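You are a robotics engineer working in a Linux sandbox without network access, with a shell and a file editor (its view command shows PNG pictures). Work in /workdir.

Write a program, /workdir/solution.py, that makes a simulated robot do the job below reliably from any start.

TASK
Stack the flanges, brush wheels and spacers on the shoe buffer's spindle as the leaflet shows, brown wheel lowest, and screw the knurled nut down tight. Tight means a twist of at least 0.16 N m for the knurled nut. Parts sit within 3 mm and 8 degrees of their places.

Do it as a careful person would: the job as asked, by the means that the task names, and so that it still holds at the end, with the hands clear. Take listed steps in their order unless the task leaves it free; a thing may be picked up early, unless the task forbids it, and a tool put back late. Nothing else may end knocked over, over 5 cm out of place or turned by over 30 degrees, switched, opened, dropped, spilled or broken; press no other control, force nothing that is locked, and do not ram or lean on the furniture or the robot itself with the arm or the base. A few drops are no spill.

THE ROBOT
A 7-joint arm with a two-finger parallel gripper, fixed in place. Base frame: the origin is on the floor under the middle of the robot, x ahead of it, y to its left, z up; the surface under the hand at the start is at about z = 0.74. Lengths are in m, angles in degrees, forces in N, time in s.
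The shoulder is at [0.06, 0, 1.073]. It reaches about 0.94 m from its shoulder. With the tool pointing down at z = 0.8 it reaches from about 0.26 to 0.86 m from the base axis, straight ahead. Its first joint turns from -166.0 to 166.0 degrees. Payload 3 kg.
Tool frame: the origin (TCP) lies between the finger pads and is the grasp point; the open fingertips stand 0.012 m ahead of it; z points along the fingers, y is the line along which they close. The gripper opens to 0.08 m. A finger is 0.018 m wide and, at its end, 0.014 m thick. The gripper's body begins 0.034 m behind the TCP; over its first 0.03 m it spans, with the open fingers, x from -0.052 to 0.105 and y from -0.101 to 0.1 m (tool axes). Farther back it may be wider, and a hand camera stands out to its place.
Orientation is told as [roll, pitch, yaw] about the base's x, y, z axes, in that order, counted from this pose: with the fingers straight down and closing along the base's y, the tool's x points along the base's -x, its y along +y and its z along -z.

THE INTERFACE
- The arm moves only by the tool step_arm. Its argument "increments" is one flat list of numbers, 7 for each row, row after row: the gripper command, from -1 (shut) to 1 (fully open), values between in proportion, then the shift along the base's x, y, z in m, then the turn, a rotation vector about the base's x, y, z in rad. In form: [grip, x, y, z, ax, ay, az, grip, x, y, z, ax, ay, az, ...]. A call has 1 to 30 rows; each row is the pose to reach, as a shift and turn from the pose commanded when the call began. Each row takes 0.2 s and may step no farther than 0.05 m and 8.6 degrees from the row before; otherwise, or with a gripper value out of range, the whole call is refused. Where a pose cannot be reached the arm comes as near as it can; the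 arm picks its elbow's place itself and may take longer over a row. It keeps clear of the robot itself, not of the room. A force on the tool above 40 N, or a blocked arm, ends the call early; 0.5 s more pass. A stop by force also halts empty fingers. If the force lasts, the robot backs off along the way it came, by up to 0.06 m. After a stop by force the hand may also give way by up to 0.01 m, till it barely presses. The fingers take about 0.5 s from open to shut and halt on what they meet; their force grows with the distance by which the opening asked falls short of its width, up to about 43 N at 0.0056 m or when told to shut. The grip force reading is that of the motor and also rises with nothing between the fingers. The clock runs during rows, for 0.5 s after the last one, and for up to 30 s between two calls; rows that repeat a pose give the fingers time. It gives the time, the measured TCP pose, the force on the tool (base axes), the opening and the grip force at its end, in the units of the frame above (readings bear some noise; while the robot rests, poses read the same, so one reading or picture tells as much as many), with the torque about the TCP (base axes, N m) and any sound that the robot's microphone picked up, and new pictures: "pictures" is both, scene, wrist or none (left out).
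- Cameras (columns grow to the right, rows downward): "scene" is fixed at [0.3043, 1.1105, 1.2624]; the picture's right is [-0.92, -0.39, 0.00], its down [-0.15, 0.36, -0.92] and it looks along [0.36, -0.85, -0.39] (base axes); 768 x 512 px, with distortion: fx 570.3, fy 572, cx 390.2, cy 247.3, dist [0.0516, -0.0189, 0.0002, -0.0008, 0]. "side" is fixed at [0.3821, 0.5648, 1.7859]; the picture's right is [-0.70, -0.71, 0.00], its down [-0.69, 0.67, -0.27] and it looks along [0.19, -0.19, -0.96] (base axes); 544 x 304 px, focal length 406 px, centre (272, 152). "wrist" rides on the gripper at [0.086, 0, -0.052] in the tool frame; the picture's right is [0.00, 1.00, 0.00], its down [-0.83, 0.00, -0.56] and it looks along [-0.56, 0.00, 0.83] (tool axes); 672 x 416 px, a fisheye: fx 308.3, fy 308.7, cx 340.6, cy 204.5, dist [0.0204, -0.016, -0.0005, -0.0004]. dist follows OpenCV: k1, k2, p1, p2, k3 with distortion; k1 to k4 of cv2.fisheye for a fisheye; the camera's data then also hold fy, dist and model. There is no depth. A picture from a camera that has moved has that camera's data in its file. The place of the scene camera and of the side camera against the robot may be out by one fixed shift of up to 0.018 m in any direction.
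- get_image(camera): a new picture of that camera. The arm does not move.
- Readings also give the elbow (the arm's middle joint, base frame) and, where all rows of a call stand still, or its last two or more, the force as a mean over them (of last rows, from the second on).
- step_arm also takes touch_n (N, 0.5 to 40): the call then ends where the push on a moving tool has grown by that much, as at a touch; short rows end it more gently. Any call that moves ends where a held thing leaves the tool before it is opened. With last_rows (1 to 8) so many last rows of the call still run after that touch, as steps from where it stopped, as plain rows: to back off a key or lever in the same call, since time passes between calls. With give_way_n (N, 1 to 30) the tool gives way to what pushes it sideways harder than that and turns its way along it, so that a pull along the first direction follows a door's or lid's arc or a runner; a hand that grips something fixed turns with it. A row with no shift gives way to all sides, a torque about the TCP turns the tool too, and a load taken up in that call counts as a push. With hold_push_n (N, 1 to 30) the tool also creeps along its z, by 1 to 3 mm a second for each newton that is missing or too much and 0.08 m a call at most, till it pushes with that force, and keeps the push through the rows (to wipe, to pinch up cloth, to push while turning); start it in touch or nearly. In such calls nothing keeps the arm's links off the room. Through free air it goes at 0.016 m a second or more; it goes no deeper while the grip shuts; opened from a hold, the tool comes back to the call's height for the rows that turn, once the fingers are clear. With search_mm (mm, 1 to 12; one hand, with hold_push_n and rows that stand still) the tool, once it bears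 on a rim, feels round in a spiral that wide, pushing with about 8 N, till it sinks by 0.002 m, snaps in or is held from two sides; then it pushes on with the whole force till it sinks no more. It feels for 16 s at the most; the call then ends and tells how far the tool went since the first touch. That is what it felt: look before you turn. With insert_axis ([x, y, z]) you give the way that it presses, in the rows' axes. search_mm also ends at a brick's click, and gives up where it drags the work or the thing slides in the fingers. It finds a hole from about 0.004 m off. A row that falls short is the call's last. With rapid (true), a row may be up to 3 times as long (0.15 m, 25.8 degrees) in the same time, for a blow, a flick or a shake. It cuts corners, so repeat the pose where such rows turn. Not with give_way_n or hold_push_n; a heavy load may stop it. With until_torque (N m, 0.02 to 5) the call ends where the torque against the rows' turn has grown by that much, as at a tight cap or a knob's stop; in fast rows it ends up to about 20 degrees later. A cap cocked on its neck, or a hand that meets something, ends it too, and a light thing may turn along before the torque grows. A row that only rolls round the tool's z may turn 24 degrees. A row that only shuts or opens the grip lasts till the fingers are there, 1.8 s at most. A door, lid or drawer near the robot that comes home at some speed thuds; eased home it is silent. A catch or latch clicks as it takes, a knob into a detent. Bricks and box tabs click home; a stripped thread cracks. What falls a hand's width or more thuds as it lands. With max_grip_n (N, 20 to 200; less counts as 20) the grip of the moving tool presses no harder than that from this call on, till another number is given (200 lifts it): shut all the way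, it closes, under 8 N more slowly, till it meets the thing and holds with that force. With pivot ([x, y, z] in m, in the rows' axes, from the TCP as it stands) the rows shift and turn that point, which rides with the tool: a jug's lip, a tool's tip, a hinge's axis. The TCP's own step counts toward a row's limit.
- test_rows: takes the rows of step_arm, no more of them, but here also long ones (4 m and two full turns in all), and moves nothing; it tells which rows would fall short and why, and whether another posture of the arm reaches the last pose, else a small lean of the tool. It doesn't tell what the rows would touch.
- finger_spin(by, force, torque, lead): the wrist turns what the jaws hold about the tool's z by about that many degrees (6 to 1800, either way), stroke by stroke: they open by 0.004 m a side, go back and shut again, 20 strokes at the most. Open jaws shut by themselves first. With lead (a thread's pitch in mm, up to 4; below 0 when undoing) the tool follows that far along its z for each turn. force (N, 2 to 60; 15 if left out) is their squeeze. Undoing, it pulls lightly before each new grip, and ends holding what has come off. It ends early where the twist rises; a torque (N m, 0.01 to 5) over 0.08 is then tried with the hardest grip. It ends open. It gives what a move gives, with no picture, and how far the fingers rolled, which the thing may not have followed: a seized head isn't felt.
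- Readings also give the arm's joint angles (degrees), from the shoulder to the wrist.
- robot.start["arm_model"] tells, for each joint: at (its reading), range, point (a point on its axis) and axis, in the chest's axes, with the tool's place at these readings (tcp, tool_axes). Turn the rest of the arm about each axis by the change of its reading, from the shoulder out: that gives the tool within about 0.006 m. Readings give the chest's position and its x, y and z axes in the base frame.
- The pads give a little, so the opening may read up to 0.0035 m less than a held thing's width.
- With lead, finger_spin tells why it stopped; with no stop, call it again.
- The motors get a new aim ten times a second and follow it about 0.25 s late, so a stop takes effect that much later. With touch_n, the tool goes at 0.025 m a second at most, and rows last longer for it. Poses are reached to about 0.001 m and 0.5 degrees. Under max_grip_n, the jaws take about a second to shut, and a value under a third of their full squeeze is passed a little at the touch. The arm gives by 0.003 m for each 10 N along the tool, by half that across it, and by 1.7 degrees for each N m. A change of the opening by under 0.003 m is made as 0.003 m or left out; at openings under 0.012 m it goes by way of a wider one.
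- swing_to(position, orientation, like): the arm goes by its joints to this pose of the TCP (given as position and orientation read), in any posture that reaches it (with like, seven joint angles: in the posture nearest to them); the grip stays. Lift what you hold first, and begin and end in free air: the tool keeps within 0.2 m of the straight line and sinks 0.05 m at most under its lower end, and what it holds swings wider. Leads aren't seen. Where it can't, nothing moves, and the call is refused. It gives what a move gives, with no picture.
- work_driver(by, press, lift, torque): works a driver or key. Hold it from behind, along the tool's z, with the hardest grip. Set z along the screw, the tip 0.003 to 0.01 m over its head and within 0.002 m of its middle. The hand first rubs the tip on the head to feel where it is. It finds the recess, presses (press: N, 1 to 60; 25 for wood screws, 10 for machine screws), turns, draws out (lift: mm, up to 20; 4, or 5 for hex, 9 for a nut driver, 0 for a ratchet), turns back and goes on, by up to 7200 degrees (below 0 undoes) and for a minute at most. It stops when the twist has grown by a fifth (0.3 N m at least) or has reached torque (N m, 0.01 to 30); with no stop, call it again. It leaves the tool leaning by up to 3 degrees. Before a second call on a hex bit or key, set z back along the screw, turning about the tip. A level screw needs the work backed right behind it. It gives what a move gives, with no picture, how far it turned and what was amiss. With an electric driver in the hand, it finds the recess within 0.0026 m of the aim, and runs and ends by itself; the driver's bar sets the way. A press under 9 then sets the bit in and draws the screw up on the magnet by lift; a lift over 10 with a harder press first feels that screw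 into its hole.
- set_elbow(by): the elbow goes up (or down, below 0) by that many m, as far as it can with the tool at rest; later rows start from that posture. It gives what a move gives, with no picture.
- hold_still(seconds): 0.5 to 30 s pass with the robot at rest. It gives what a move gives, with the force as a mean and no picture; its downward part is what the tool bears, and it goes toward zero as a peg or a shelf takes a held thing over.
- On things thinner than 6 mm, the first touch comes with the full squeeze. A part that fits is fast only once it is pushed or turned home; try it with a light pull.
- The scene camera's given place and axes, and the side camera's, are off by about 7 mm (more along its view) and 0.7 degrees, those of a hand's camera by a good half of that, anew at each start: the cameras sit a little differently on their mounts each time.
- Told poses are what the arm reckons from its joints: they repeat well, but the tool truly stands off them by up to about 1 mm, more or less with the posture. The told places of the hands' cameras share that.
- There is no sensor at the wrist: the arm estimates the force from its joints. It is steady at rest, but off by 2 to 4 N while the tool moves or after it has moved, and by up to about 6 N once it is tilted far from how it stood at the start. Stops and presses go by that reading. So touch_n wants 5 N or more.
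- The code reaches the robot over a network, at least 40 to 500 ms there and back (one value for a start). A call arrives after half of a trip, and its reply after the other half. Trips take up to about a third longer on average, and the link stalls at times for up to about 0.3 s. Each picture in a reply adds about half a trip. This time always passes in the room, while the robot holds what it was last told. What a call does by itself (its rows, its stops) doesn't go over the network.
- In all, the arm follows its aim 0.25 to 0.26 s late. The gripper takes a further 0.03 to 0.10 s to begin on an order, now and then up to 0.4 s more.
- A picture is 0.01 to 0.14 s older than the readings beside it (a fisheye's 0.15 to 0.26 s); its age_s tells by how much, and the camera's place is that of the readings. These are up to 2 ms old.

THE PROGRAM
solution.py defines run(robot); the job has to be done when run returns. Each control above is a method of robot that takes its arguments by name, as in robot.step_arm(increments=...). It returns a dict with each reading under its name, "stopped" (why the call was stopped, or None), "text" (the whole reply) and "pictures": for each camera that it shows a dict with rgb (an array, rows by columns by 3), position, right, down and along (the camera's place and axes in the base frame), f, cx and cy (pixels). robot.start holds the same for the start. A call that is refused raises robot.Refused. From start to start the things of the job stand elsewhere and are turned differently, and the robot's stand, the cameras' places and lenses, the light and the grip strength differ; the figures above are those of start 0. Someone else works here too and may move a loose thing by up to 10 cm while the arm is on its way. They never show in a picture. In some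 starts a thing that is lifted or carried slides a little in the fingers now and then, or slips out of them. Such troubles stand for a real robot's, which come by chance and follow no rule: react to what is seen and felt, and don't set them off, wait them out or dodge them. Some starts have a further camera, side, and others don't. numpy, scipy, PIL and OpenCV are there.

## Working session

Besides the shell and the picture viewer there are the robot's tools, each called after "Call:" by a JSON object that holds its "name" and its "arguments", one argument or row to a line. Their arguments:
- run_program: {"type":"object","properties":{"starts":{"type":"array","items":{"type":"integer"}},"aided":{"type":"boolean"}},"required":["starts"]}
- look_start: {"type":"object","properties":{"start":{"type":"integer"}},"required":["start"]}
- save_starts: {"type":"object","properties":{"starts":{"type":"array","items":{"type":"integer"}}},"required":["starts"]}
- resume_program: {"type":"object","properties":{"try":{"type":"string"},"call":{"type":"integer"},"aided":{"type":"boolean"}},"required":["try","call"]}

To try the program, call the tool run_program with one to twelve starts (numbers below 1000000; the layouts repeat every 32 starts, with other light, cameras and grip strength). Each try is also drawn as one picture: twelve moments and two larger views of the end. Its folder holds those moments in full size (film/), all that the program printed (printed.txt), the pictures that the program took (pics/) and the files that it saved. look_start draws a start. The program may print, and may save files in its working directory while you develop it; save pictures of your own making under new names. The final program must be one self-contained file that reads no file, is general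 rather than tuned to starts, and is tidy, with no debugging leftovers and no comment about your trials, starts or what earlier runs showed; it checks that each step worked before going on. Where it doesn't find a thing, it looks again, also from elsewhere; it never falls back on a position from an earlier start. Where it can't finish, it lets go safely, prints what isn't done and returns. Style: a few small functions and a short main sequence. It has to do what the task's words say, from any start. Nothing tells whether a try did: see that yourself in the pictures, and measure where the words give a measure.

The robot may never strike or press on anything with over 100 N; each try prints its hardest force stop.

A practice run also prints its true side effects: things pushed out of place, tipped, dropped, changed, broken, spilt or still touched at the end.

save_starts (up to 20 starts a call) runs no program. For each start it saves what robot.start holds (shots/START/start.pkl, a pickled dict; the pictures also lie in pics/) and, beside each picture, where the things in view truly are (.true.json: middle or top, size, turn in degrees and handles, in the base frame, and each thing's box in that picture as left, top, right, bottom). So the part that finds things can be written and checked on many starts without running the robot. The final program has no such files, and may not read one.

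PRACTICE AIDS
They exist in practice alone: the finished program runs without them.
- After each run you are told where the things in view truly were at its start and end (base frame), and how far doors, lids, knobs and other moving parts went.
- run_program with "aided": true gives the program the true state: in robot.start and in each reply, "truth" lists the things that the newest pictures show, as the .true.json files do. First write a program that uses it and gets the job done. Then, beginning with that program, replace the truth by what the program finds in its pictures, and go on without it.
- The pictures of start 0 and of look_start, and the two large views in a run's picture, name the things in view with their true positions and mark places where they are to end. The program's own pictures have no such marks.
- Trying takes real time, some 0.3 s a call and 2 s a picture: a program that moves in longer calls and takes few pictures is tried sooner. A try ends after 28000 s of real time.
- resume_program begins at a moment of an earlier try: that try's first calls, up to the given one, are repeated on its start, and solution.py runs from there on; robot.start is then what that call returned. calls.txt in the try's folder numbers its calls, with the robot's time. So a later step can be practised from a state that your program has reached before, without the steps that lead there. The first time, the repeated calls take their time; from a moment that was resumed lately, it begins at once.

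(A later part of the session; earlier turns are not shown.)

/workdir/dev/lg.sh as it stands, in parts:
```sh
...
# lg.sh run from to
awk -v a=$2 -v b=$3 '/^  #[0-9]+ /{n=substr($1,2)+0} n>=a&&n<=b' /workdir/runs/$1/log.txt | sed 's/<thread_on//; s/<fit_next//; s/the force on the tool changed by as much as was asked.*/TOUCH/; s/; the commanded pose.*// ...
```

Call:
{"name": "run_program", "arguments": {
  "starts": [45,46,48,49,50,51,52,54]
}}

```text
start 45: the program ran to its end; ended at 611 s after 224 calls; force stops 0; side effects: none; picture: runs/021_start45/film.png
truly, at the start (base frame, m): brass flange middle [0.676, 0.298, 0.744], turned 18.0 degrees; brown brush wheel middle [0.651, 0.069, 0.758], turned -29.0 degrees; spacer middle [0.485, 0.212, 0.745], turned 23.0 degrees; black brush wheel middle [0.748, 0.204, 0.758], turned -31.0 degrees; spacer middle [0.785, 0.114, 0.745], turned 45.0 degrees; cream wool wheel middle [0.506, 0.032, 0.758], turned 62.0 degrees; brass flange middle [0.63, -0.083, 0.744], turned -13.0 degrees; knurled nut middle [0.514, 0.114, 0.749], turned 152.0 degrees
truly, at the end (base frame, m): brass flange middle [0.59, 0.17, 0.77], turned 10.0 degrees; brown brush wheel middle [0.59, 0.17, 0.792], turned -31.0 degrees; spacer middle [0.59, 0.169, 0.815], turned 14.0 degrees; black brush wheel middle [0.59, 0.17, 0.838], turned -27.0 degrees; spacer middle [0.59, 0.17, 0.861], turned 53.0 degrees; cream wool wheel middle [0.59, 0.17, 0.884], turned 89.0 degrees; brass flange middle [0.59, 0.171, 0.906], turned 14.0 degrees; knurled nut middle [0.59, 0.17, 0.92], turned 155.0 degrees; leaflet middle [0.935, 0.043, 0.873], turned -90.0 degrees
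Looking again: the black brush wheel is not where it was
  now [] [] missing []
The nut stands a twist of 0.45 N m
All is stacked and tight

start 46: the program ran to its end; ended at 658 s after 258 calls; force stops 0; side effects: none; picture: runs/021_start46/film.png
truly, at the start (base frame, m): brass flange middle [0.664, 0.391, 0.744], turned 101.0 degrees; brown brush wheel middle [0.43, 0.144, 0.758], turned 135.0 degrees; spacer middle [0.449, 0.24, 0.745], turned 46.0 degrees; black brush wheel middle [0.581, 0.52, 0.758], turned 4.0 degrees; spacer middle [0.719, 0.111, 0.745], turned 65.0 degrees; cream wool wheel middle [0.517, -0.019, 0.758], turned 75.0 degrees; brass flange middle [0.707, 0.237, 0.744], turned 55.0 degrees; knurled nut middle [0.485, 0.317, 0.749], turned 157.0 degrees
truly, at the end (base frame, m): brass flange middle [0.59, 0.17, 0.906], turned 70.0 degrees; brown brush wheel middle [0.59, 0.17, 0.792], turned 150.0 degrees; spacer middle [0.59, 0.17, 0.861], turned 30.0 degrees; black brush wheel middle [0.59, 0.17, 0.838], turned -32.0 degrees; spacer middle [0.591, 0.17, 0.815], turned 76.0 degrees; cream wool wheel middle [0.59, 0.17, 0.884], turned 92.0 degrees; brass flange middle [0.59, 0.17, 0.77], turned 52.0 degrees; knurled nut middle [0.59, 0.17, 0.92], turned 138.0 degrees; leaflet middle [0.916, 0.185, 0.873], turned -86.0 degrees
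Looking again: the black brush wheel slipped out of the fingers
  now [] [] missing []
Looking again: the brass flange slipped out of the fingers
  now [] [] missing []
The nut stands a twist of 0.54 N m
All is stacked and tight

start 48: the program ran to its end; ended at 714 s after 281 calls; force stops 0; side effects: none; picture: runs/021_start48/film.png
truly, at the start (base frame, m): brass flange middle [0.466, 0.604, 0.744], turned -21.0 degrees; brown brush wheel middle [0.736, 0.468, 0.758], turned -39.0 degrees; spacer middle [0.538, 0.315, 0.745], turned -79.0 degrees; black brush wheel middle [0.383, 0.686, 0.758], turned -117.0 degrees; spacer middle [0.522, 0.551, 0.745], turned 113.0 degrees; cream wool wheel middle [0.767, 0.308, 0.758], turned 134.0 degrees; brass flange middle [0.604, 0.492, 0.744], turned -28.0 degrees; knurled nut middle [0.474, 0.45, 0.749], turned 18.0 degrees
truly, at the end (base frame, m): brass flange middle [0.58, 0.396, 0.906], turned -41.0 degrees; brown brush wheel middle [0.58, 0.396, 0.792], turned 16.0 degrees; spacer middle [0.58, 0.396, 0.815], turned -73.0 degrees; black brush wheel middle [0.58, 0.396, 0.838], turned -167.0 degrees; spacer middle [0.58, 0.396, 0.861], turned 98.0 degrees; cream wool wheel middle [0.58, 0.396, 0.884], turned 135.0 degrees; brass flange middle [0.58, 0.396, 0.77], turned -30.0 degrees; knurled nut middle [0.58, 0.396, 0.92], turned 9.0 degrees; leaflet middle [0.799, 0.671, 0.873], turned -39.0 degrees
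Looking again: the spacer is not where it was
  now [] [] missing []
Looking again: the brass flange slipped out of the fingers
  now [] [] missing []
The nut stands a twist of 0.37 N m
All is stacked and tight

start 49: the program ran to its end; ended at 635 s after 204 calls; force stops 0; side effects: none; picture: runs/021_start49/film.png
truly, at the start (base frame, m): brass flange middle [0.241, 0.709, 0.744], turned 146.0 degrees; brown brush wheel middle [0.575, 0.571, 0.758], turned -90.0 degrees; spacer middle [0.547, 0.358, 0.745], turned -18.0 degrees; black brush wheel middle [0.502, 0.641, 0.758], turned -46.0 degrees; spacer middle [0.413, 0.644, 0.745], turned 110.0 degrees; cream wool wheel middle [0.621, 0.392, 0.758], turned 47.0 degrees; brass flange middle [0.352, 0.267, 0.744], turned -31.0 degrees; knurled nut middle [0.343, 0.665, 0.749], turned 29.0 degrees
truly, at the end (base frame, m): brass flange middle [0.473, 0.502, 0.906], turned 121.0 degrees; brown brush wheel middle [0.473, 0.502, 0.792], turned -105.0 degrees; spacer middle [0.473, 0.502, 0.861], turned -5.0 degrees; black brush wheel middle [0.473, 0.502, 0.838], turned -46.0 degrees; spacer middle [0.474, 0.503, 0.815], turned 99.0 degrees; cream wool wheel middle [0.474, 0.502, 0.884], turned 75.0 degrees; brass flange middle [0.474, 0.502, 0.77], turned -31.0 degrees; knurled nut middle [0.474, 0.502, 0.92], turned 13.0 degrees; leaflet middle [0.743, 0.725, 0.873], turned -39.0 degrees
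The nut stands a twist of 0.45 N m
All is stacked and tight

start 50: the program ran to its end; ended at 531 s after 204 calls; force stops 0; side effects: none; picture: runs/021_start50/film.png
truly, at the start (base frame, m): brass flange middle [0.511, 0.635, 0.744], turned -172.0 degrees; brown brush wheel middle [0.418, 0.309, 0.758], turned -104.0 degrees; spacer middle [0.583, 0.426, 0.745], turned -90.0 degrees; black brush wheel middle [0.569, 0.552, 0.758], turned 14.0 degrees; spacer middle [0.565, 0.266, 0.745], turned -123.0 degrees; cream wool wheel middle [0.647, 0.467, 0.758], turned -62.0 degrees; brass flange middle [0.741, 0.319, 0.744], turned 6.0 degrees; knurled nut middle [0.549, 0.349, 0.749], turned -104.0 degrees
truly, at the end (base frame, m): brass flange middle [0.474, 0.431, 0.77], turned 179.0 degrees; brown brush wheel middle [0.473, 0.432, 0.792], turned -105.0 degrees; spacer middle [0.473, 0.432, 0.815], turned -83.0 degrees; black brush wheel middle [0.473, 0.431, 0.838], turned 15.0 degrees; spacer middle [0.473, 0.431, 0.861], turned -104.0 degrees; cream wool wheel middle [0.473, 0.432, 0.884], turned -45.0 degrees; brass flange middle [0.474, 0.432, 0.906], turned 27.0 degrees; knurled nut middle [0.474, 0.431, 0.92], turned -94.0 degrees; leaflet middle [0.774, 0.629, 0.873], turned -43.0 degrees
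The nut stands a twist of 0.44 N m
All is stacked and tight

start 51: the program ran to its end; ended at 901 s after 330 calls; force stops 0; side effects: none; picture: runs/021_start51/film.png
truly, at the start (base frame, m): brass flange middle [0.468, 0.442, 0.744], turned -83.0 degrees; brown brush wheel middle [0.477, 0.199, 0.758], turned -22.0 degrees; spacer middle [0.768, 0.262, 0.745], turned 135.0 degrees; black brush wheel middle [0.701, 0.506, 0.758], turned -147.0 degrees; spacer middle [0.555, 0.486, 0.745], turned 107.0 degrees; cream wool wheel middle [0.754, 0.361, 0.758], turned 71.0 degrees; brass flange middle [0.624, 0.169, 0.744], turned -137.0 degrees; knurled nut middle [0.623, 0.578, 0.749], turned 105.0 degrees
truly, at the end (base frame, m): brass flange middle [0.59, 0.37, 0.77], turned -96.0 degrees; brown brush wheel middle [0.59, 0.37, 0.792], turned 30.0 degrees; spacer middle [0.59, 0.37, 0.861], turned 150.0 degrees; black brush wheel middle [0.59, 0.37, 0.838], turned -152.0 degrees; spacer middle [0.59, 0.37, 0.815], turned 95.0 degrees; cream wool wheel middle [0.59, 0.37, 0.884], turned 90.0 degrees; brass flange middle [0.59, 0.37, 0.906], turned -114.0 degrees; knurled nut middle [0.59, 0.37, 0.92], turned 25.0 degrees; leaflet middle [0.94, 0.268, 0.873], turned -95.0 degrees
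Looking again: the brown brush wheel slipped out of the fingers
  now [] [] missing []
Looking again: the brass flange slipped out of the fingers
  now [] [] missing []
  now [] [] missing []
The nut stands a twist of 0.51 N m
All is stacked and tight

start 52: the program ran to its end; ended at 698 s after 259 calls; force stops 0; side effects: none; picture: runs/021_start52/film.png
truly, at the start (base frame, m): brass flange middle [0.657, 0.417, 0.744], turned -153.0 degrees; brown brush wheel middle [0.695, 0.497, 0.758], turned -157.0 degrees; spacer middle [0.595, 0.383, 0.745], turned 139.0 degrees; black brush wheel middle [0.427, 0.65, 0.758], turned 48.0 degrees; spacer middle [0.494, 0.3, 0.745], turned 52.0 degrees; cream wool wheel middle [0.719, 0.324, 0.758], turned 121.0 degrees; brass flange middle [0.404, 0.38, 0.744], turned -7.0 degrees; knurled nut middle [0.563, 0.594, 0.749], turned -79.0 degrees
truly, at the end (base frame, m): brass flange middle [0.509, 0.466, 0.906], turned -142.0 degrees; brown brush wheel middle [0.509, 0.467, 0.792], turned -166.0 degrees; spacer middle [0.509, 0.467, 0.815], turned 150.0 degrees; black brush wheel middle [0.509, 0.466, 0.838], turned 15.0 degrees; spacer middle [0.509, 0.467, 0.861], turned 62.0 degrees; cream wool wheel middle [0.509, 0.466, 0.884], turned 136.0 degrees; brass flange middle [0.509, 0.467, 0.77], turned -10.0 degrees; knurled nut middle [0.509, 0.467, 0.92], turned -123.0 degrees; leaflet middle [0.655, 0.784, 0.873], turned -44.0 degrees
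  now [] [] missing []
The nut stands a twist of 0.48 N m
All is stacked and tight

start 54: the program ran to its end; ended at 718 s after 257 calls; force stops 0; side effects: none; picture: runs/021_start54/film.png
truly, at the start (base frame, m): brass flange middle [0.425, 0.37, 0.744], turned 137.0 degrees; brown brush wheel middle [0.504, 0.27, 0.758], turned 155.0 degrees; spacer middle [0.695, 0.375, 0.745], turned -155.0 degrees; black brush wheel middle [0.424, 0.604, 0.758], turned 41.0 degrees; spacer middle [0.406, 0.687, 0.745], turned 27.0 degrees; cream wool wheel middle [0.647, 0.319, 0.758], turned 41.0 degrees; brass flange middle [0.517, 0.565, 0.744], turned 45.0 degrees; knurled nut middle [0.585, 0.451, 0.749], turned -174.0 degrees
truly, at the end (base frame, m): brass flange middle [0.51, 0.396, 0.77], turned 132.0 degrees; brown brush wheel middle [0.509, 0.396, 0.792], turned 134.0 degrees; spacer middle [0.509, 0.396, 0.815], turned -145.0 degrees; black brush wheel middle [0.51, 0.396, 0.838], turned 15.0 degrees; spacer middle [0.509, 0.396, 0.861], turned 6.0 degrees; cream wool wheel middle [0.509, 0.396, 0.884], turned 75.0 degrees; brass flange middle [0.509, 0.396, 0.906], turned 36.0 degrees; knurled nut middle [0.509, 0.396, 0.92], turned 177.0 degrees; leaflet middle [0.739, 0.648, 0.873], turned -36.0 degrees
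  now [] [] missing []
The nut stands a twist of 0.45 N m
All is stacked and tight
```

View /workdir/runs/021_start51/film.png

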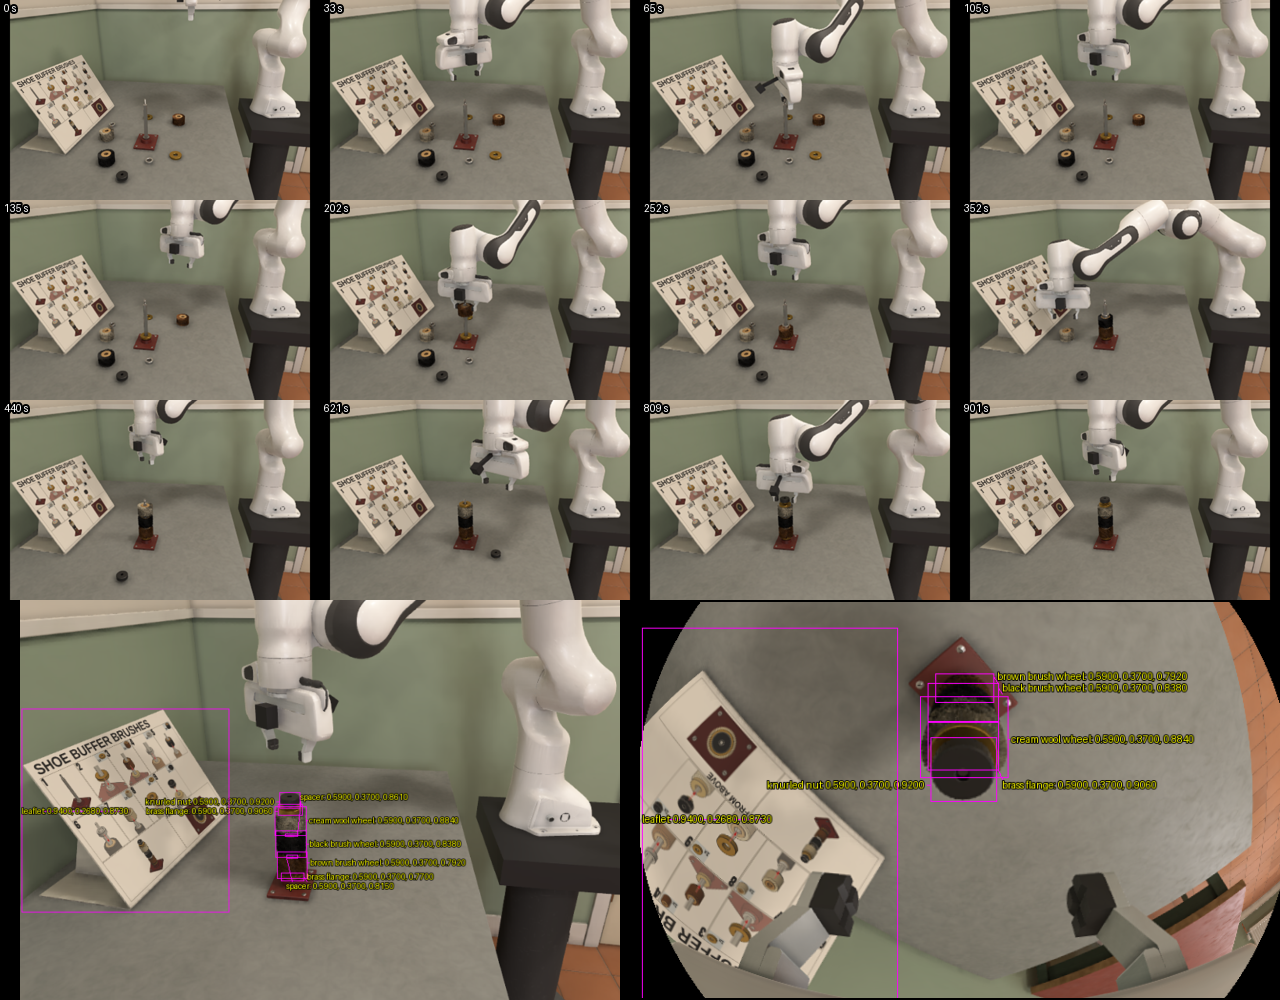

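```bash
cd /workdir && for s in 51 52 54; do echo == $s; grep -E '^\*\* ' runs/021_start$s/log.txt | grep -v 'now \[\]' | cut -c1-110; done; echo; grep -hE '^calib|^leaflet' runs/021_*/log.txt | cut -c1-170; echo; grep -h '^   height' runs/021_*/log.txt | awk '{for(i=1;i<=NF;i++) if($i=="score") print $2,$(i+1),$(i-1)}' | sort -k1,1 -k2,2n | awk '{if($1!=p){print; c=0} else if(++c<2) print; p=$1}'
```

```text
== 51
** pick brass flange [0.467 0.443 0.74 ] [77.  0.  0.] 0.041
** pick brown brush wheel [0.476 0.199 0.74 ] [56.  0.  0.] 0.094
** the brown brush wheel slipped out of the fingers call 59 pic 20 at [0.475 0.199 0.854]
** pick brown brush wheel [0.459 0.199 0.74 ] [57.  0.  0.] 0.108
** pick spacer [0.555 0.486 0.74 ] [74.  0.  0.] 0.028
** pick black brush wheel [0.701 0.506 0.74 ] [168. -12.   0.] 0.028
** pick spacer [0.767 0.261 0.74 ] [30.  0.  0.] 0.02
** pick cream wool wheel [0.754 0.361 0.74 ] [98.  6.  0.] 0.019
** pick brass flange [0.624 0.169 0.74 ] [47.  0.  0.] 0.093
** the brass flange slipped out of the fingers call 187 pic 55 at [0.624 0.168 0.822]
** pick brass flange [0.624 0.169 0.74 ] [47.  0.  0.] 0.093
** pick knurled nut [0.622 0.578 0.74 ] [76.  6.  0.] 0.057
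** aside knurled nut [0.467 0.443 0.74 ] [7. 6. 0.]
** pick knurled nut [0.467 0.443 0.74 ] [87.  0.  0.] 0.03
== 52
** pick brass flange [0.404 0.38  0.74 ] [78.  0.  0.] 0.065
** pick brown brush wheel [0.695 0.497 0.74 ] [68.  6.  0.] 0.019
** pick spacer [0.594 0.383 0.74 ] [86.  0.  0.] 0.022
** pick black brush wheel [0.427 0.65  0.74 ] [91.  0.  0.] 0.081
** pick spacer [0.493 0.3   0.74 ] [65.  0.  0.] 0.091
** pick cream wool wheel [0.719 0.324 0.74 ] [56.  0.  0.] 0.084
** pick brass flange [0.655 0.417 0.74 ] [ 35. -12.   0.] 0.02
** pick knurled nut [0.563 0.594 0.74 ] [120.  -6.   0.] 0.019
** aside knurled nut [0.404 0.38  0.74 ] [78. -6.  0.]
** pick knurled nut [0.404 0.38  0.74 ] [78.  0.  0.] 0.06
== 54
** pick brass flange [0.426 0.369 0.74 ] [75.  0.  0.] 0.023
** pick brown brush wheel [0.503 0.269 0.74 ] [61.  0.  0.] 0.072
** pick spacer [0.694 0.373 0.74 ] [60. -6.  0.] 0.026
** pick black brush wheel [0.424 0.604 0.74 ] [89.  0.  0.] 0.084
** pick spacer [0.407 0.686 0.74 ] [93.  0.  0.] 0.028
** pick cream wool wheel [0.648 0.318 0.74 ] [48. -6.  0.] 0.017
** pick brass flange [0.517 0.563 0.74 ] [81.  0.  0.] 0.04
** pick knurled nut [0.584 0.449 0.74 ] [ 81. -18.   0.] 0.02
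** aside knurled nut [0.425 0.527 0.74 ] [ 85. -18.   0.]
** pick knurled nut [0.425 0.527 0.74 ] [85.  0.  0.] 0.073

calib 11 80 [0.29, 3.95, 3.11, -0.41, 0.1, -0.07, 590.61, 169.9, -0.01] 0.12328659065516945
leaflet (array([0.85747927, 0.11290788, 0.74      ]), np.float64(3.9856712572615223), np.float64(0.2792264830842606))
calib 10 66 [-2.48, -2.48, 7.44, -0.35, -0.21, -0.25, 589.71, 170.06, 0.08] 0.15143206601665746
leaflet (array([0.82692331, 0.1774445 , 0.74      ]), np.float64(4.0839313592304265), 0.21)
calib 11 84 [-3.65, 1.1, 3.96, -0.14, -0.22, -0.03, 579.57, 395.65, 44.98] 0.1982282735054639
leaflet (array([0.74176104, 0.60333549, 0.74      ]), np.float64(50.97780380201107), 0.21)
calib 11 84 [-1.77, -3.52, -5.87, -0.02, 0.25, -0.25, 472.64, 501.95, 45.1] 0.15993588405283532
leaflet (array([0.67986344, 0.6628985 , 0.74      ]), np.float64(52.09697546740925), np.float64(0.21792465468774214))
calib 10 74 [-2.62, -0.1, 3.42, 0.06, 0.42, 0.0, 472.88, 431.65, 45.04] 0.17479139688904838
leaflet (array([0.66213933, 0.61698145, 0.74      ]), np.float64(46.04332800655787), np.float64(0.27860208980086926))
calib 11 70 [0.99, 2.31, 0.74, -0.43, -0.23, 0.12, 589.92, 370.2, -0.06] 0.1576584976560132
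leaflet (array([0.84414822, 0.25383392, 0.74      ]), np.float64(-7.061226996026392), 0.21)
calib 11 76 [-0.02, -3.09, -2.27, 0.06, 0.41, 0.27, 509.0, 466.51, 45.04] 0.12961642846778432
leaflet (array([0.58701837, 0.72483516, 0.74      ]), np.float64(45.044847656163434), 0.21)
calib 11 80 [-1.96, 0.3, -5.86, -0.12, 0.51, 0.3, 509.29, 395.69, 44.96] 0.20079665584084694
leaflet (array([0.69430433, 0.57592733, 0.74      ]), np.float64(55.956178876459795), 0.21)

black 0.54 -0
black 0.55 -0
brass 0.60 -0
brass 0.65 -0
brown 0.38 -0
brown 0.40 -0
cream 0.42 -0
cream 0.45 -0
knurled 0.34 -0
knurled 0.39 -0
spacer 0.35 -0
spacer 0.35 -0
```

```bash
cd /workdir && cat > dev/an2.py <<'E'
import glob,re,collections,sys
D=collections.defaultdict(list)
for r in sorted(sum((glob.glob('runs/%s_*'%p) for p in sys.argv[1:]),[])):
    where=''
    for l in open(r+'/log.txt'):
        m=re.match(r'  #\d+ PIC (\d+) (.*)',l)
        if m: where=m.group(2); n=m.group(1)
        m=re.match(r'   height (\w+).*dz (\S+) score (\S+)',l)
        if m: D['held' if 'lower_onto' in where else 'seat',m.group(1)].append((float(m.group(3)),m.group(2),r[5:],n))
        m=re.match(r'   face .*\] \[.*\] (\S+) ',l)
        if m: D['face',kind].append((float(m.group(1)),r[5:],n))
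        m=re.match(r'\*\* pick (\w+)',l)
        if m: kind=m.group(1)
        m=re.match(r'   part (\w+).*\] (\S+) (None|true)',l)
        if m: D['part',m.group(1)].append((float(m.group(2)),r[5:]))
for k in sorted(D):
    v=sorted(x for x in D[k] if x[0]>0.2)
    print(k,len(v),[x[0] for x in v[:6]],v[0][1:],'low:',len(D[k])-len(v))
E
python3 dev/an2.py 010 014 021
```

```text
Traceback (most recent call last):
  File "/workdir/dev/an2.py", line 11, in <module>
    if m: D['face',kind].append((float(m.group(1)),r[5:],n))
                                 ~~~~~^^^^^^^^^^^^
ValueError: could not convert string to float: 'yaw=-58.0'
```

Call:
{"name": "run_program", "arguments": {
  "starts": [55,56,57,58,59,60,62,63]
}}

```text
start 55: the program ran to its end; ended at 625 s after 231 calls; force stops 0; side effects: none; picture: runs/022_start55/film.png
truly, at the start (base frame, m): brass flange middle [0.608, 0.457, 0.744], turned -76.0 degrees; brown brush wheel middle [0.691, 0.332, 0.758], turned -105.0 degrees; spacer middle [0.374, 0.319, 0.745], turned -57.0 degrees; black brush wheel middle [0.261, 0.674, 0.758], turned 164.0 degrees; spacer middle [0.323, 0.55, 0.745], turned -91.0 degrees; cream wool wheel middle [0.461, 0.556, 0.758], turned 28.0 degrees; brass flange middle [0.462, 0.294, 0.744], turned 75.0 degrees; knurled nut middle [0.559, 0.571, 0.749], turned -91.0 degrees
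truly, at the end (base frame, m): brass flange middle [0.474, 0.432, 0.77], turned -71.0 degrees; brown brush wheel middle [0.474, 0.431, 0.792], turned -105.0 degrees; spacer middle [0.473, 0.431, 0.815], turned -55.0 degrees; black brush wheel middle [0.474, 0.431, 0.838], turned 135.0 degrees; spacer middle [0.474, 0.431, 0.861], turned -110.0 degrees; cream wool wheel middle [0.474, 0.432, 0.884], turned 14.0 degrees; brass flange middle [0.474, 0.432, 0.906], turned 85.0 degrees; knurled nut middle [0.474, 0.431, 0.92], turned -94.0 degrees; leaflet middle [0.645, 0.723, 0.873], turned -50.0 degrees
Looking again: the black brush wheel slipped out of the fingers
  now [] [] missing []
The nut stands a twist of 0.35 N m
All is stacked and tight

start 56: the program ran to its end; ended at 661 s after 223 calls; force stops 0; side effects: none; picture: runs/022_start56/film.png
truly, at the start (base frame, m): brass flange middle [0.315, 0.599, 0.744], turned 16.0 degrees; brown brush wheel middle [0.723, 0.309, 0.758], turned -130.0 degrees; spacer middle [0.33, 0.444, 0.745], turned 61.0 degrees; black brush wheel middle [0.501, 0.508, 0.758], turned -147.0 degrees; spacer middle [0.186, 0.444, 0.745], turned 25.0 degrees; cream wool wheel middle [0.636, 0.471, 0.758], turned -75.0 degrees; brass flange middle [0.56, 0.58, 0.744], turned 2.0 degrees; knurled nut middle [0.394, 0.566, 0.749], turned 23.0 degrees
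truly, at the end (base frame, m): brass flange middle [0.474, 0.432, 0.906], turned -5.0 degrees; brown brush wheel middle [0.474, 0.432, 0.792], turned -105.0 degrees; spacer middle [0.473, 0.431, 0.815], turned 50.0 degrees; black brush wheel middle [0.474, 0.431, 0.838], turned -165.0 degrees; spacer middle [0.474, 0.431, 0.861], turned -2.0 degrees; cream wool wheel middle [0.474, 0.431, 0.884], turned -44.0 degrees; brass flange middle [0.473, 0.431, 0.77], turned 7.0 degrees; knurled nut middle [0.474, 0.431, 0.92], turned 10.0 degrees; leaflet middle [0.758, 0.642, 0.873], turned -51.0 degrees
The nut stands a twist of 0.55 N m
All is stacked and tight

start 57: the program ran to its end; ended at 863 s after 285 calls; force stops 0; side effects: none; picture: runs/022_start57/film.png
truly, at the start (base frame, m): brass flange middle [0.434, 0.589, 0.744], turned 128.0 degrees; brown brush wheel middle [0.425, 0.484, 0.758], turned -124.0 degrees; spacer middle [0.696, 0.33, 0.745], turned -24.0 degrees; black brush wheel middle [0.61, 0.379, 0.758], turned 102.0 degrees; spacer middle [0.248, 0.425, 0.745], turned 120.0 degrees; cream wool wheel middle [0.371, 0.404, 0.758], turned 161.0 degrees; brass flange middle [0.601, 0.228, 0.744], turned -99.0 degrees; knurled nut middle [0.583, 0.531, 0.749], turned -132.0 degrees
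truly, at the end (base frame, m): brass flange middle [0.509, 0.396, 0.906], turned 112.0 degrees; brown brush wheel middle [0.509, 0.396, 0.792], turned -162.0 degrees; spacer middle [0.509, 0.396, 0.815], turned -3.0 degrees; black brush wheel middle [0.509, 0.396, 0.838], turned 137.0 degrees; spacer middle [0.509, 0.396, 0.861], turned 94.0 degrees; cream wool wheel middle [0.509, 0.396, 0.884], turned 131.0 degrees; brass flange middle [0.509, 0.396, 0.77], turned -91.0 degrees; knurled nut middle [0.509, 0.396, 0.92], turned -136.0 degrees; leaflet middle [0.76, 0.64, 0.873], turned -38.0 degrees
Looking again: the brass flange slipped out of the fingers
  now [] [] missing []
SLID brown brush wheel pic 30 -0.005 0
  now [] [] missing []
The nut stands a twist of 0.54 N m
All is stacked and tight

start 58: the program crashed; ended at 861 s after 293 calls; force stops 1, the hardest at 72 N; side effects: none; picture: runs/022_start58/film.png
truly, at the start (base frame, m): brass flange middle [0.772, 0.249, 0.744], turned 87.0 degrees; brown brush wheel middle [0.521, 0.183, 0.758], turned 117.0 degrees; spacer middle [0.651, 0.156, 0.745], turned 7.0 degrees; black brush wheel middle [0.579, 0.516, 0.758], turned -73.0 degrees; spacer middle [0.664, 0.435, 0.745], turned -54.0 degrees; cream wool wheel middle [0.49, 0.364, 0.758], turned -60.0 degrees; brass flange middle [0.771, 0.158, 0.744], turned -10.0 degrees; knurled nut middle [0.666, 0.583, 0.749], turned -145.0 degrees
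truly, at the end (base frame, m): brass flange middle [0.64, 0.321, 0.77], turned 104.0 degrees; brown brush wheel middle [0.64, 0.32, 0.792], turned 150.0 degrees; spacer middle [0.64, 0.32, 0.861], turned 21.0 degrees; black brush wheel middle [0.64, 0.32, 0.838], turned -91.0 degrees; spacer middle [0.64, 0.32, 0.815], turned -61.0 degrees; cream wool wheel middle [0.64, 0.32, 0.884], turned -83.0 degrees; brass flange middle [0.64, 0.32, 0.906], turned -29.0 degrees; knurled nut middle [0.64, 0.32, 0.92], turned 134.0 degrees; leaflet middle [0.978, 0.3, 0.873], turned -92.0 degrees
  now [] [] missing []
Looking again: the nut is not in the fingers
The nut stands a twist of 0.46 N m
  now [] [] missing []
Traceback (most recent call last):
  File "solution.py", line 1086, in run
    sure = work_once(arm, bench)
  File "solution.py", line 1050, in work_once
    part = next_part(arm, bench)
  File "solution.py", line 1044, in next_part
    need(parts, f"the {bench.todo[0].name} is not to be seen")
                       ~~~~~~~~~~^^^
IndexError: list index out of range

start 59: the program ran to its end; ended at 574 s after 208 calls; force stops 0; side effects: none; picture: runs/022_start59/film.png
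truly, at the start (base frame, m): brass flange middle [0.611, -0.55, 0.744], turned -138.0 degrees; brown brush wheel middle [0.163, -0.841, 0.758], turned -123.0 degrees; spacer middle [0.181, -0.67, 0.745], turned -97.0 degrees; black brush wheel middle [0.394, -0.528, 0.758], turned -34.0 degrees; spacer middle [0.304, -0.675, 0.745], turned 6.0 degrees; cream wool wheel middle [-0.043, -0.83, 0.758], turned -122.0 degrees; brass flange middle [0.351, -0.725, 0.744], turned 97.0 degrees; knurled nut middle [0.165, -0.53, 0.749], turned 44.0 degrees
truly, at the end (base frame, m): brass flange middle [0.254, -0.58, 0.906], turned -165.0 degrees; brown brush wheel middle [0.255, -0.579, 0.792], turned -136.0 degrees; spacer middle [0.255, -0.58, 0.861], turned -90.0 degrees; black brush wheel middle [0.255, -0.58, 0.838], turned -75.0 degrees; spacer middle [0.254, -0.58, 0.815], turned 4.0 degrees; cream wool wheel middle [0.254, -0.58, 0.884], turned -75.0 degrees; brass flange middle [0.254, -0.58, 0.77], turned 89.0 degrees; knurled nut middle [0.255, -0.58, 0.92], turned 50.0 degrees; leaflet middle [0.432, -0.89, 0.873], turned -130.0 degrees
The nut stands a twist of 0.45 N m
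All is stacked and tight

start 60: the program ran to its end; ended at 2776 s after 1126 calls; force stops 0; side effects: none; picture: runs/022_start60/film.png
truly, at the start (base frame, m): brass flange middle [0.331, 0.701, 0.744], turned -33.0 degrees; brown brush wheel middle [0.429, 0.42, 0.758], turned 24.0 degrees; spacer middle [0.618, 0.231, 0.745], turned -108.0 degrees; black brush wheel middle [0.243, 0.855, 0.758], turned 109.0 degrees; spacer middle [0.595, 0.575, 0.745], turned 105.0 degrees; cream wool wheel middle [0.728, 0.429, 0.758], turned -27.0 degrees; brass flange middle [0.434, 0.273, 0.744], turned -40.0 degrees; knurled nut middle [0.501, 0.456, 0.749], turned 69.0 degrees
truly, at the end (base frame, m): brass flange middle [0.439, 0.538, 0.77], turned -47.0 degrees; brown brush wheel middle [0.438, 0.538, 0.792], turned 15.0 degrees; spacer middle [0.438, 0.538, 0.861], turned -75.0 degrees; black brush wheel middle [0.438, 0.537, 0.838], turned 74.0 degrees; spacer middle [0.439, 0.538, 0.815], turned 153.0 degrees; cream wool wheel middle [0.439, 0.537, 0.884], turned 15.0 degrees; brass flange middle [0.438, 0.538, 0.906], turned -32.0 degrees; knurled nut middle [0.507, 0.461, 0.749], turned 78.0 degrees; leaflet middle [0.6, 0.797, 0.873], turned -52.0 degrees
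Looking again: the brass flange slipped out of the fingers
  now [] [] missing []
Looking again: the knurled nut slipped out of the fingers
  now [] [] missing []
Looking again: the knurled nut is not where it was
  now [] [] missing []
Looking again: the knurled nut is not where it was
  now [] [] missing []
Looking again: the knurled nut is not where it was
  now [] [] missing []
Looking again: the knurled nut is not where it was
  now [] [] missing []
Looking again: the knurled nut is not where it was
  now [] [] missing []
Looking again: the knurled nut is not where it was
  now [] [] missing []
Looking again: the knurled nut is not where it was
  now [] [] missing []
Looking again: the knurled nut is not where it was
  now [] [] missing []
Looking again: the knurled nut is not where it was
  now [] [] missing []
Looking again: the knurled nut is not where it was
  now [] [] missing []
Looking again: the knurled nut is not where it was
  now [] [] missing []
Looking again: the knurled nut is not where it was
  now [] [] missing []
Looking again: the knurled nut is not where it was
  now [] [] missing []
Looking again: the knurled nut is not where it was
  now [] [] missing []
Looking again: the knurled nut is not where it was
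  now [] [] missing []
Looking again: the knurled nut is not where it was
  now [] [] missing []
Looking again: the knurled nut is not where it was
  now [] [] missing []
Looking again: the knurled nut is not where it was
  now [] [] missing []
Looking again: the knurled nut is not where it was
Not done: knurled nut

start 62: the program ran to its end; ended at 762 s after 259 calls; force stops 0; side effects: none; picture: runs/022_start62/film.png
truly, at the start (base frame, m): brass flange middle [0.341, -0.43, 0.744], turned 119.0 degrees; brown brush wheel middle [0.491, -0.719, 0.758], turned -174.0 degrees; spacer middle [0.594, -0.554, 0.745], turned -42.0 degrees; black brush wheel middle [0.725, -0.338, 0.758], turned 46.0 degrees; spacer middle [0.413, -0.515, 0.745], turned 127.0 degrees; cream wool wheel middle [0.413, -0.626, 0.758], turned 144.0 degrees; brass flange middle [0.328, -0.57, 0.744], turned -89.0 degrees; knurled nut middle [0.704, -0.502, 0.749], turned 116.0 degrees
truly, at the end (base frame, m): brass flange middle [0.502, -0.544, 0.906], turned 125.0 degrees; brown brush wheel middle [0.502, -0.544, 0.792], turned -134.0 degrees; spacer middle [0.502, -0.544, 0.815], turned -27.0 degrees; black brush wheel middle [0.502, -0.544, 0.838], turned 46.0 degrees; spacer middle [0.502, -0.544, 0.861], turned 131.0 degrees; cream wool wheel middle [0.502, -0.545, 0.884], turned 165.0 degrees; brass flange middle [0.502, -0.545, 0.77], turned -79.0 degrees; knurled nut middle [0.502, -0.545, 0.92], turned 4.0 degrees; leaflet middle [0.748, -0.766, 0.873], turned -132.0 degrees
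  now [] [] missing []
The nut stands a twist of 0.47 N m
All is stacked and tight

start 63: the program ran to its end; ended at 3131 s after 1025 calls; force stops 0; side effects: spindle nut on the floor; picture: runs/022_start63/film.png
truly, at the start (base frame, m): brass flange middle [0.349, 0.419, 0.744], turned -80.0 degrees; brown brush wheel middle [0.784, 0.323, 0.758], turned -172.0 degrees; spacer middle [0.448, 0.406, 0.745], turned 46.0 degrees; black brush wheel middle [0.473, 0.514, 0.758], turned 140.0 degrees; spacer middle [0.547, 0.276, 0.745], turned 119.0 degrees; cream wool wheel middle [0.687, 0.478, 0.758], turned -37.0 degrees; brass flange middle [0.818, 0.216, 0.744], turned 132.0 degrees; knurled nut middle [0.617, 0.636, 0.749], turned 120.0 degrees
truly, at the end (base frame, m): brass flange middle [0.615, 0.361, 0.906], turned -103.0 degrees; brown brush wheel middle [0.615, 0.361, 0.792], turned -168.0 degrees; spacer middle [0.615, 0.36, 0.861], turned 32.0 degrees; black brush wheel middle [0.615, 0.36, 0.838], turned 137.0 degrees; spacer middle [0.615, 0.36, 0.815], turned 122.0 degrees; cream wool wheel middle [0.615, 0.361, 0.884], turned -46.0 degrees; brass flange middle [0.615, 0.361, 0.77], turned 149.0 degrees; knurled nut middle [0.048, 0.664, 0.01], turned -175.0 degrees
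Looking again: the brass flange slipped out of the fingers
  now [] [] missing []
  now [] [] missing ['knurle']
Looking again: the knurled nut is not to be seen
  now [] [] missing ['knurle']
Looking again: the knurled nut is not to be seen
  now [] [] missing ['knurle']
Looking again: the knurled nut is not to be seen
  now [] [] missing ['knurle']
Looking again: the knurled nut is not to be seen
  now [] [] missing ['knurle']
Looking again: the knurled nut is not to be seen
  now [] [] missing ['knurle']
Looking again: the knurled nut is not to be seen
  now [] [] missing ['knurle']
Looking again: the knurled nut is not to be seen
  now [] [] missing ['knurle']
Looking again: the knurled nut is not to be seen
  now [] [] missing ['knurle']
Looking again: the knurled nut is not to be seen
  now [] [] missing ['knurle']
Looking again: the knurled nut is not to be seen
  now [] [] missing ['knurle']
Looking again: the knurled nut is not to be seen
  now [] [] missing ['knurle']
Looking again: the knurled nut is not to be seen
  now [] [] missing ['knurle']
Looking again: the knurled nut is not to be seen
  now [] [] missing ['knurle']
Looking again: the knurled nut is not to be seen
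  now [] [] missing ['knurle']
Looking again: the knurled nut is not to be seen
  now [] [] missing ['knurle']
Looking again: the knurled nut is not to be seen
  now [] [] missing ['knurle']
Looking again: the knurled nut is not to be seen
  now [] [] missing ['knurle']
Looking again: the knurled nut is not to be seen
  now [] [] missing ['knurle']
Looking again: the knurled nut is not to be seen
Not done: knurled nut
```

```bash
cd /workdir; grep -nE '^\*\* ' runs/022_start58/log.txt | tail -6 | cut -c1-130; n=$(grep -n 'nut foot' runs/022_start58/log.txt | head -1 | cut -d: -f1); sed -n "$((n-4)),$((n+32))p" runs/022_start58/log.txt | grep -v want | sed 's/the force on the tool changed by as much as was asked.*/TOUCH/; s/; the commanded pose.*//' | cut -c1-420
```

```text
253:** pick knurled nut [0.666 0.584 0.74 ] [194. -18.   0.] 0.084
268:** aside knurled nut [0.578 0.517 0.74 ] [145. -18.   0.]
330:**   now [] [] missing []
331:** pick knurled nut [0.578 0.516 0.74 ] [75.  0.  0.] 0.105
364:** the nut is not in the fingers call 246 pic 68 at [0.62  0.344 0.912]
424:**   now [] [] missing []
  #236 PIC 66 ['picture', 'see_height', 'lower_onto']
   height knurled nut [0.6393 0.3222 0.9479] dz -0 score 0.43 None
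  #237 560 go<lower_onto<start_nut p=[0.6393, 0.3217, 0.9511] y=58.7 t=0.2 F=[0.2, 2.1, 0.7] Tz=0.07 w=0.0342 g=30 q=[28, 27, 1, 100, -1, 54, -29] 
  #238 564 go<lower_onto<start_nut p=[0.639, 0.3213, 0.9378] y=59.2 t=-0.2 F=[-0.9, 2.6, 1.0] Tz=0.09 w=0.0342 g=30 q=[28, 28, 1, 100, -1, 53, -30] stopped in row 16: TOUCH
   nut foot [0.6389 0.3214 0.919 ]
  #239 565 jaws<work_once p=[0.639, 0.3213, 0.9378] y=59.2 t=-0.2 F=[-1.0, 2.5, 0.9] Tz=0.07 w=0.0800 g=0 q=[28, 28, 1, 100, -1, 53, -30] 
  #240 567 go<to_height<over_seat p=[0.6394, 0.3211, 0.9613] y=59.2 t=-0.2 F=[-0.2, 1.3, 0.3] Tz=0.02 w=0.0800 g=0 q=[28, 26, 1, 99, -1, 55, -29] 
  #241 PIC 67 ['picture', 'see_height', 'over_seat']
   height knurled nut [0.6393 0.3216 0.91  ] dz 8 score 0.57 None
  #242 569 jaws<tighten<settle p=[0.6393, 0.3211, 0.9612] y=59.2 t=-0.2 F=[-0.2, 1.3, 0.5] Tz=0.03 w=0.0500 g=0 q=[28, 26, 1, 99, -1, 55, -29] 
  #243 571 go<tighten<settle p=[0.6384, 0.3218, 0.9308] y=59.2 t=-0.2 F=[0.9, 1.4, 2.1] Tz=0.01 w=0.0500 g=0 q=[28, 28, 2, 100, -1, 52, -30] 
  #244 619 tighten<settle<work_once p=[0.6235, 0.3397, 0.912] y=140.4 t=2.6 F=[-1.4, 3.1, 3.4] Tz=0.05 w=0.0445 g=0 q=[84, 59, -70, 95, 60, 73, -141] stops so far: 1, the hardest at 72 N | stopped: the force on the tool passed its limit at 72 N (the readings are from after the stop)
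  #245 620 jaws<feel_twist<tighten p=[0.6203, 0.3444, 0.9124] y=140.6 t=2.8 F=[-6.5, 10.3, 6.4] Tz=0.05 w=0.0000 g=23 q=[84, 59, -70, 96, 60, 73, -142] stops so far: 1, the hardest at 72 N
** the nut is not in the fingers call 246 pic 68 at [0.62  0.344 0.912]
  #246 623 jaws<let_go p=[0.62, 0.3445, 0.9124] y=140.5 t=2.9 F=[-1.9, 4.5, 2.5] Tz=-0.04 w=0.0141 g=0 q=[84, 58, -70, 96, 60, 73, -141] stops so far: 1, the hardest at 72 N
  #247 625 go<to_height<rise p=[0.6235, 0.3393, 1.0177] y=140.4 t=2.5 F=[-0.1, 2.6, -0.6] Tz=0.08 w=0.0141 g=0 q=[86, 52, -78, 92, 54, 81, -139] stops so far: 1, the hardest at 72 N
  #248 626 jaws<let_go p=[0.6235, 0.3393, 1.0177] y=140.4 t=2.6 F=[0.0, 2.8, -0.9] Tz=0.07 w=0.0800 g=0 q=[86, 52, -78, 92, 54, 81, -139] stops so far: 1, the hardest at 72 N
  #249 632 swing<travel<front_view p=[0.4886, 0.5709, 1.0703] y=0.4 t=-0.2 F=[0.1, 2.5, -0.3] Tz=-0.02 w=0.0800 g=0 q=[54, 31, -1, 75, 1, 74, 52] stops so far: 1, the hardest at 72 N
  #250 PIC 68 ['picture', 'front_view', 'look_round']
  #251 634 swing<travel<front_view p=[0.4895, 0.3705, 1.0706] y=0.1 t=0.0 F=[-0.3, 2.5, -0.2] Tz=-0.04 w=0.0800 g=0 q=[45, 3, -4, 114, 0, 62, 41] stops so far: 1, the hardest at 72 N
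  #252 PIC 69 ['picture', 'front_view', 'look_round']
  #253 636 swing<travel<front_view p=[0.49, 0.1699, 1.0705] y=0.2 t=-0.0 F=[0.1, 1.6, 0.4] Tz=0.03 w=0.0800 g=0 q=[22, -14, 0, 135, 0, 60, 22] stops so far: 1, the hardest at 72 N
  #254 PIC 70 ['picture', 'front_view', 'look_round']
  #255 638 swing<travel<look_round p=[0.6394, 0.322, 1.0206] y=-15.8 t=-0.1 F=[-1.8, 2.1, -0.6] Tz=0.05 w=0.0800 g=0 q=[29, 22, 0, 96, 0, 62, 45] stops so far: 1, the hardest at 72 N
  #256 PIC 71 ['picture', 'look_round', 'look_again']
  #257 642 swing<travel<look_round p=[0.6394, 0.321, 1.0198] y=64.0 t=-0.1 F=[-0.8, 1.5, -0.1] Tz=0.06 w=0.0800 g=0 q=[27, 22, 3, 95, -1, 62, -34] stops so far: 1, the hardest at 72 N
  #258 PIC 72 ['picture', 'look_round', 'look_again']
  #259 645 swing<travel<look_round p=[0.6393, 0.3218, 1.0208] y=144.0 t=-0.0 F=[-0.7, 1.0, 0.8] Tz=-0.04 w=0.0800 g=0 q=[28, 22, 2, 95, -1, 62, -114] stops so far: 1, the hardest at 72 N
  #260 PIC 73 ['picture', 'look_round', 'look_again']
  #261 648 swing<travel<look_round p=[0.6394, 0.3209, 1.0202] y=-136.0 t=0.1 F=[-0.7, 1.9, -0.1] Tz=-0.03 w=0.0800 g=0 q=[27, 22, 3, 96, -1, 62, -194] stops so far: 1, the hardest at 72 N
```

```bash
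cd /workdir && n=$(grep -n 'nut slipped' runs/022_start60/log.txt | head -1 | cut -d: -f1); sed -n "$n,$((n+140))p" runs/022_start60/log.txt | grep -E '^\*\* |^   (fit|face|part|rest|height)|see_face' | cut -c1-150; echo ======; n=$(grep -n 'pick knurled' runs/022_start63/log.txt | head -1 | cut -d: -f1); sed -n "$n,$((n+34))p" runs/022_start63/log.txt | grep -v want | sed 's/the force on the tool changed by as much as was asked.*/TOUCH/; s/; the commanded pose.*//' | cut -c1-260
```

```text
** the knurled nut slipped out of the fingers call 208 pic 60 at [0.5   0.456 0.85 ]
   part knurled nut [0.5072 0.4614 0.74  ] 0.52 None
   rest []
   fit knurled nut 6 0.40 [0.5078 0.461  0.7522] [  6. 149.] None
**   now [] [] missing []
** pick knurled nut [0.508 0.461 0.74 ] [86.  0.  0.] 0.027
  #252 PIC 73 ['picture', 'see_face', 'pick']
   face [0.5073 0.4608 0.759 ] [-0.0005 -0.0002  0.019 ] 0.39 True None
  #255 PIC 74 ['picture', 'see_face', 'pick']
   face [0.5073 0.4625 0.759 ] [0.     0.0017 0.019 ] 0.21 True None
** the knurled nut is not where it was call 256 pic 75 at [0.507 0.46  0.759]
   part knurled nut [0.5072 0.4614 0.74  ] 0.53 None
   rest []
   fit knurled nut 6 0.38 [0.508  0.4612 0.7523] [  2. 147.] None
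**   now [] [] missing []
** pick knurled nut [0.508 0.461 0.74 ] [86.  0.  0.] 0.027
  #300 PIC 88 ['picture', 'see_face', 'pick']
   face [0.5072 0.4607 0.759 ] [-0.0008 -0.0005  0.019 ] 0.37 True None
  #303 PIC 89 ['picture', 'see_face', 'pick']
   face [0.507  0.4622 0.759 ] [-0.0002  0.0015  0.019 ] 0.22 True None
** the knurled nut is not where it was call 304 pic 90 at [0.507 0.46  0.759]
======
** pick knurled nut [0.617 0.635 0.74 ] [209. -18.   0.] 0.084
  #196 432 jaws<pick<work_once p=[0.6146, 0.3595, 1.0194] y=63.0 t=-0.1 F=[1.0, 0.5, 1.5] Tz=-0.01 w=0.0500 g=0 q=[33, 22, 0, 96, 0, 62, -30] 
  #197 436 swing<travel<pick p=[0.6183, 0.6355, 1.02] y=-151.2 t=-17.9 F=[0.6, 3.1, 0.9] Tz=0.12 w=0.0500 g=0 q=[49, 57, 2, 43, -10, 64, -156] 
  #198 445 go<pick<work_once p=[0.6182, 0.6355, 0.8316] y=-151.3 t=-17.9 F=[-0.7, 1.6, 2.9] Tz=0.25 w=0.0500 g=0 q=[48, 69, 3, 49, -12, 46, -153] 
  #199 PIC 57 ['picture', 'see_face', 'pick']
   face [0.6172 0.6358 0.759 ] [0.     0.0005 0.019 ] 0.44 True None
  #200 447 go<pick<work_once p=[0.6178, 0.6366, 0.8161] y=-151.3 t=-18.0 F=[-0.7, 4.0, 2.4] Tz=0.3 w=0.0500 g=0 q=[48, 71, 3, 47, -12, 45, -152] 
  #201 450 go<pick<work_once p=[0.618, 0.6365, 0.7604] y=-151.3 t=-18.4 F=[-0.3, 2.1, 4.1] Tz=0.42 w=0.0500 g=0 q=[49, 80, 3, 38, -13, 45, -152] 
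  #202 PIC 58 ['picture', 'see_face', 'pick']
   face [0.6175 0.6361 0.759 ] [0.0002 0.0002 0.019 ] 0.4 True None
  #203 452 jaws<pick<work_once p=[0.6182, 0.6365, 0.7606] y=-151.3 t=-18.4 F=[-0.3, 2.1, 4.1] Tz=0.42 w=0.0342 g=34 q=[49, 80, 3, 38, -13, 45, -152] 
  #204 PIC 59 ['picture', 'see_face', 'pick']
   face [0.6175 0.6361 0.759 ] [0.0002 0.0002 0.019 ] 0.37 True None
   held [-7.3 -0.  19.3]
** aside knurled nut [0.472 0.513 0.74 ] [ 81. -18.   0.]
  #205 456 go<to_height<rise p=[0.6182, 0.6366, 1.0203] y=-151.3 t=-18.0 F=[1.4, 2.1, -0.1] Tz=0.11 w=0.0342 g=34 q=[49, 57, 3, 43, -10, 64, -156] 
  #206 458 swing<travel<set_aside p=[0.5844, 0.6133, 1.017] y=175.9 t=-18.1 F=[-0.1, 1.9, 0.8] Tz=0.01 w=0.0000 g=26 q=[55, 48, -5, 57, -13, 65, -119] heard: thud, thud | stopped: the held thing left the tool
  #207 460 jaws<let_go p=[0.5846, 0.6132, 1.0165] y=176.0 t=-18.0 F=[-0.2, 2.0, 0.6] Tz=0.02 w=0.0140 g=0 q=[55, 48, -5, 57, -13, 65, -119] 
  #208 462 jaws<let_go p=[0.5846, 0.6132, 1.0165] y=176.0 t=-18.0 F=[-0.2, 2.0, 0.6] Tz=0.02 w=0.0796 g=0 q=[55, 48, -5, 57, -13, 65, -119] heard: thud, thud, thud, thud
  #209 466 swing<travel<front_view p=[0.3316, 0.4316, 1.0707] y=45.0 t=0.2 F=[2.2, 2.3, 1.6] Tz=0.1 w=0.0796 g=0 q=[59, -6, -1, 126, 0, 60, 13] 
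  #210 PIC 60 ['picture', 'front_view', 'look_round']
  #211 468 swing<travel<front_view p=[0.4735, 0.2897, 1.0695] y=45.0 t=0.1 F=[1.1, 2.6, 0.7] Tz=-0.02 w=0.0796 g=0 q=[37, -7, -2, 127, 0, 60, -10] 
  #212 PIC 61 ['picture', 'front_view', 'look_round']
  #213 470 swing<travel<front_view p=[0.614, 0.1491, 1.07] y=45.1 t=0.2 F=[1.6, 1.9, 1.4] Tz=0.14 w=0.0796 g=0 q=[13, 4, 2, 113, 0, 62, -30] 
  #214 PIC 62 ['picture', 'front_view', 'look_round']
  #215 474 swing<travel<look_round p=[0.6147, 0.3595, 1.0203] y=-12.0 t=0.1 F=[1.8, 0.5, 1.0] Tz=0.04 w=0.0796 g=0 q=[32, 22, 1, 96, 0, 62, 45] 
  #216 PIC 63 ['picture', 'look_round', 'look_again']
  #217 478 swing<travel<look_round p=[0.6149, 0.36, 1.0203] y=68.1 t=-0.0 F=[1.6, 0.3, 1.2] Tz=0.11 w=0.0796 g=0 q=[33, 22, 0, 96, 0, 62, -35] 
```

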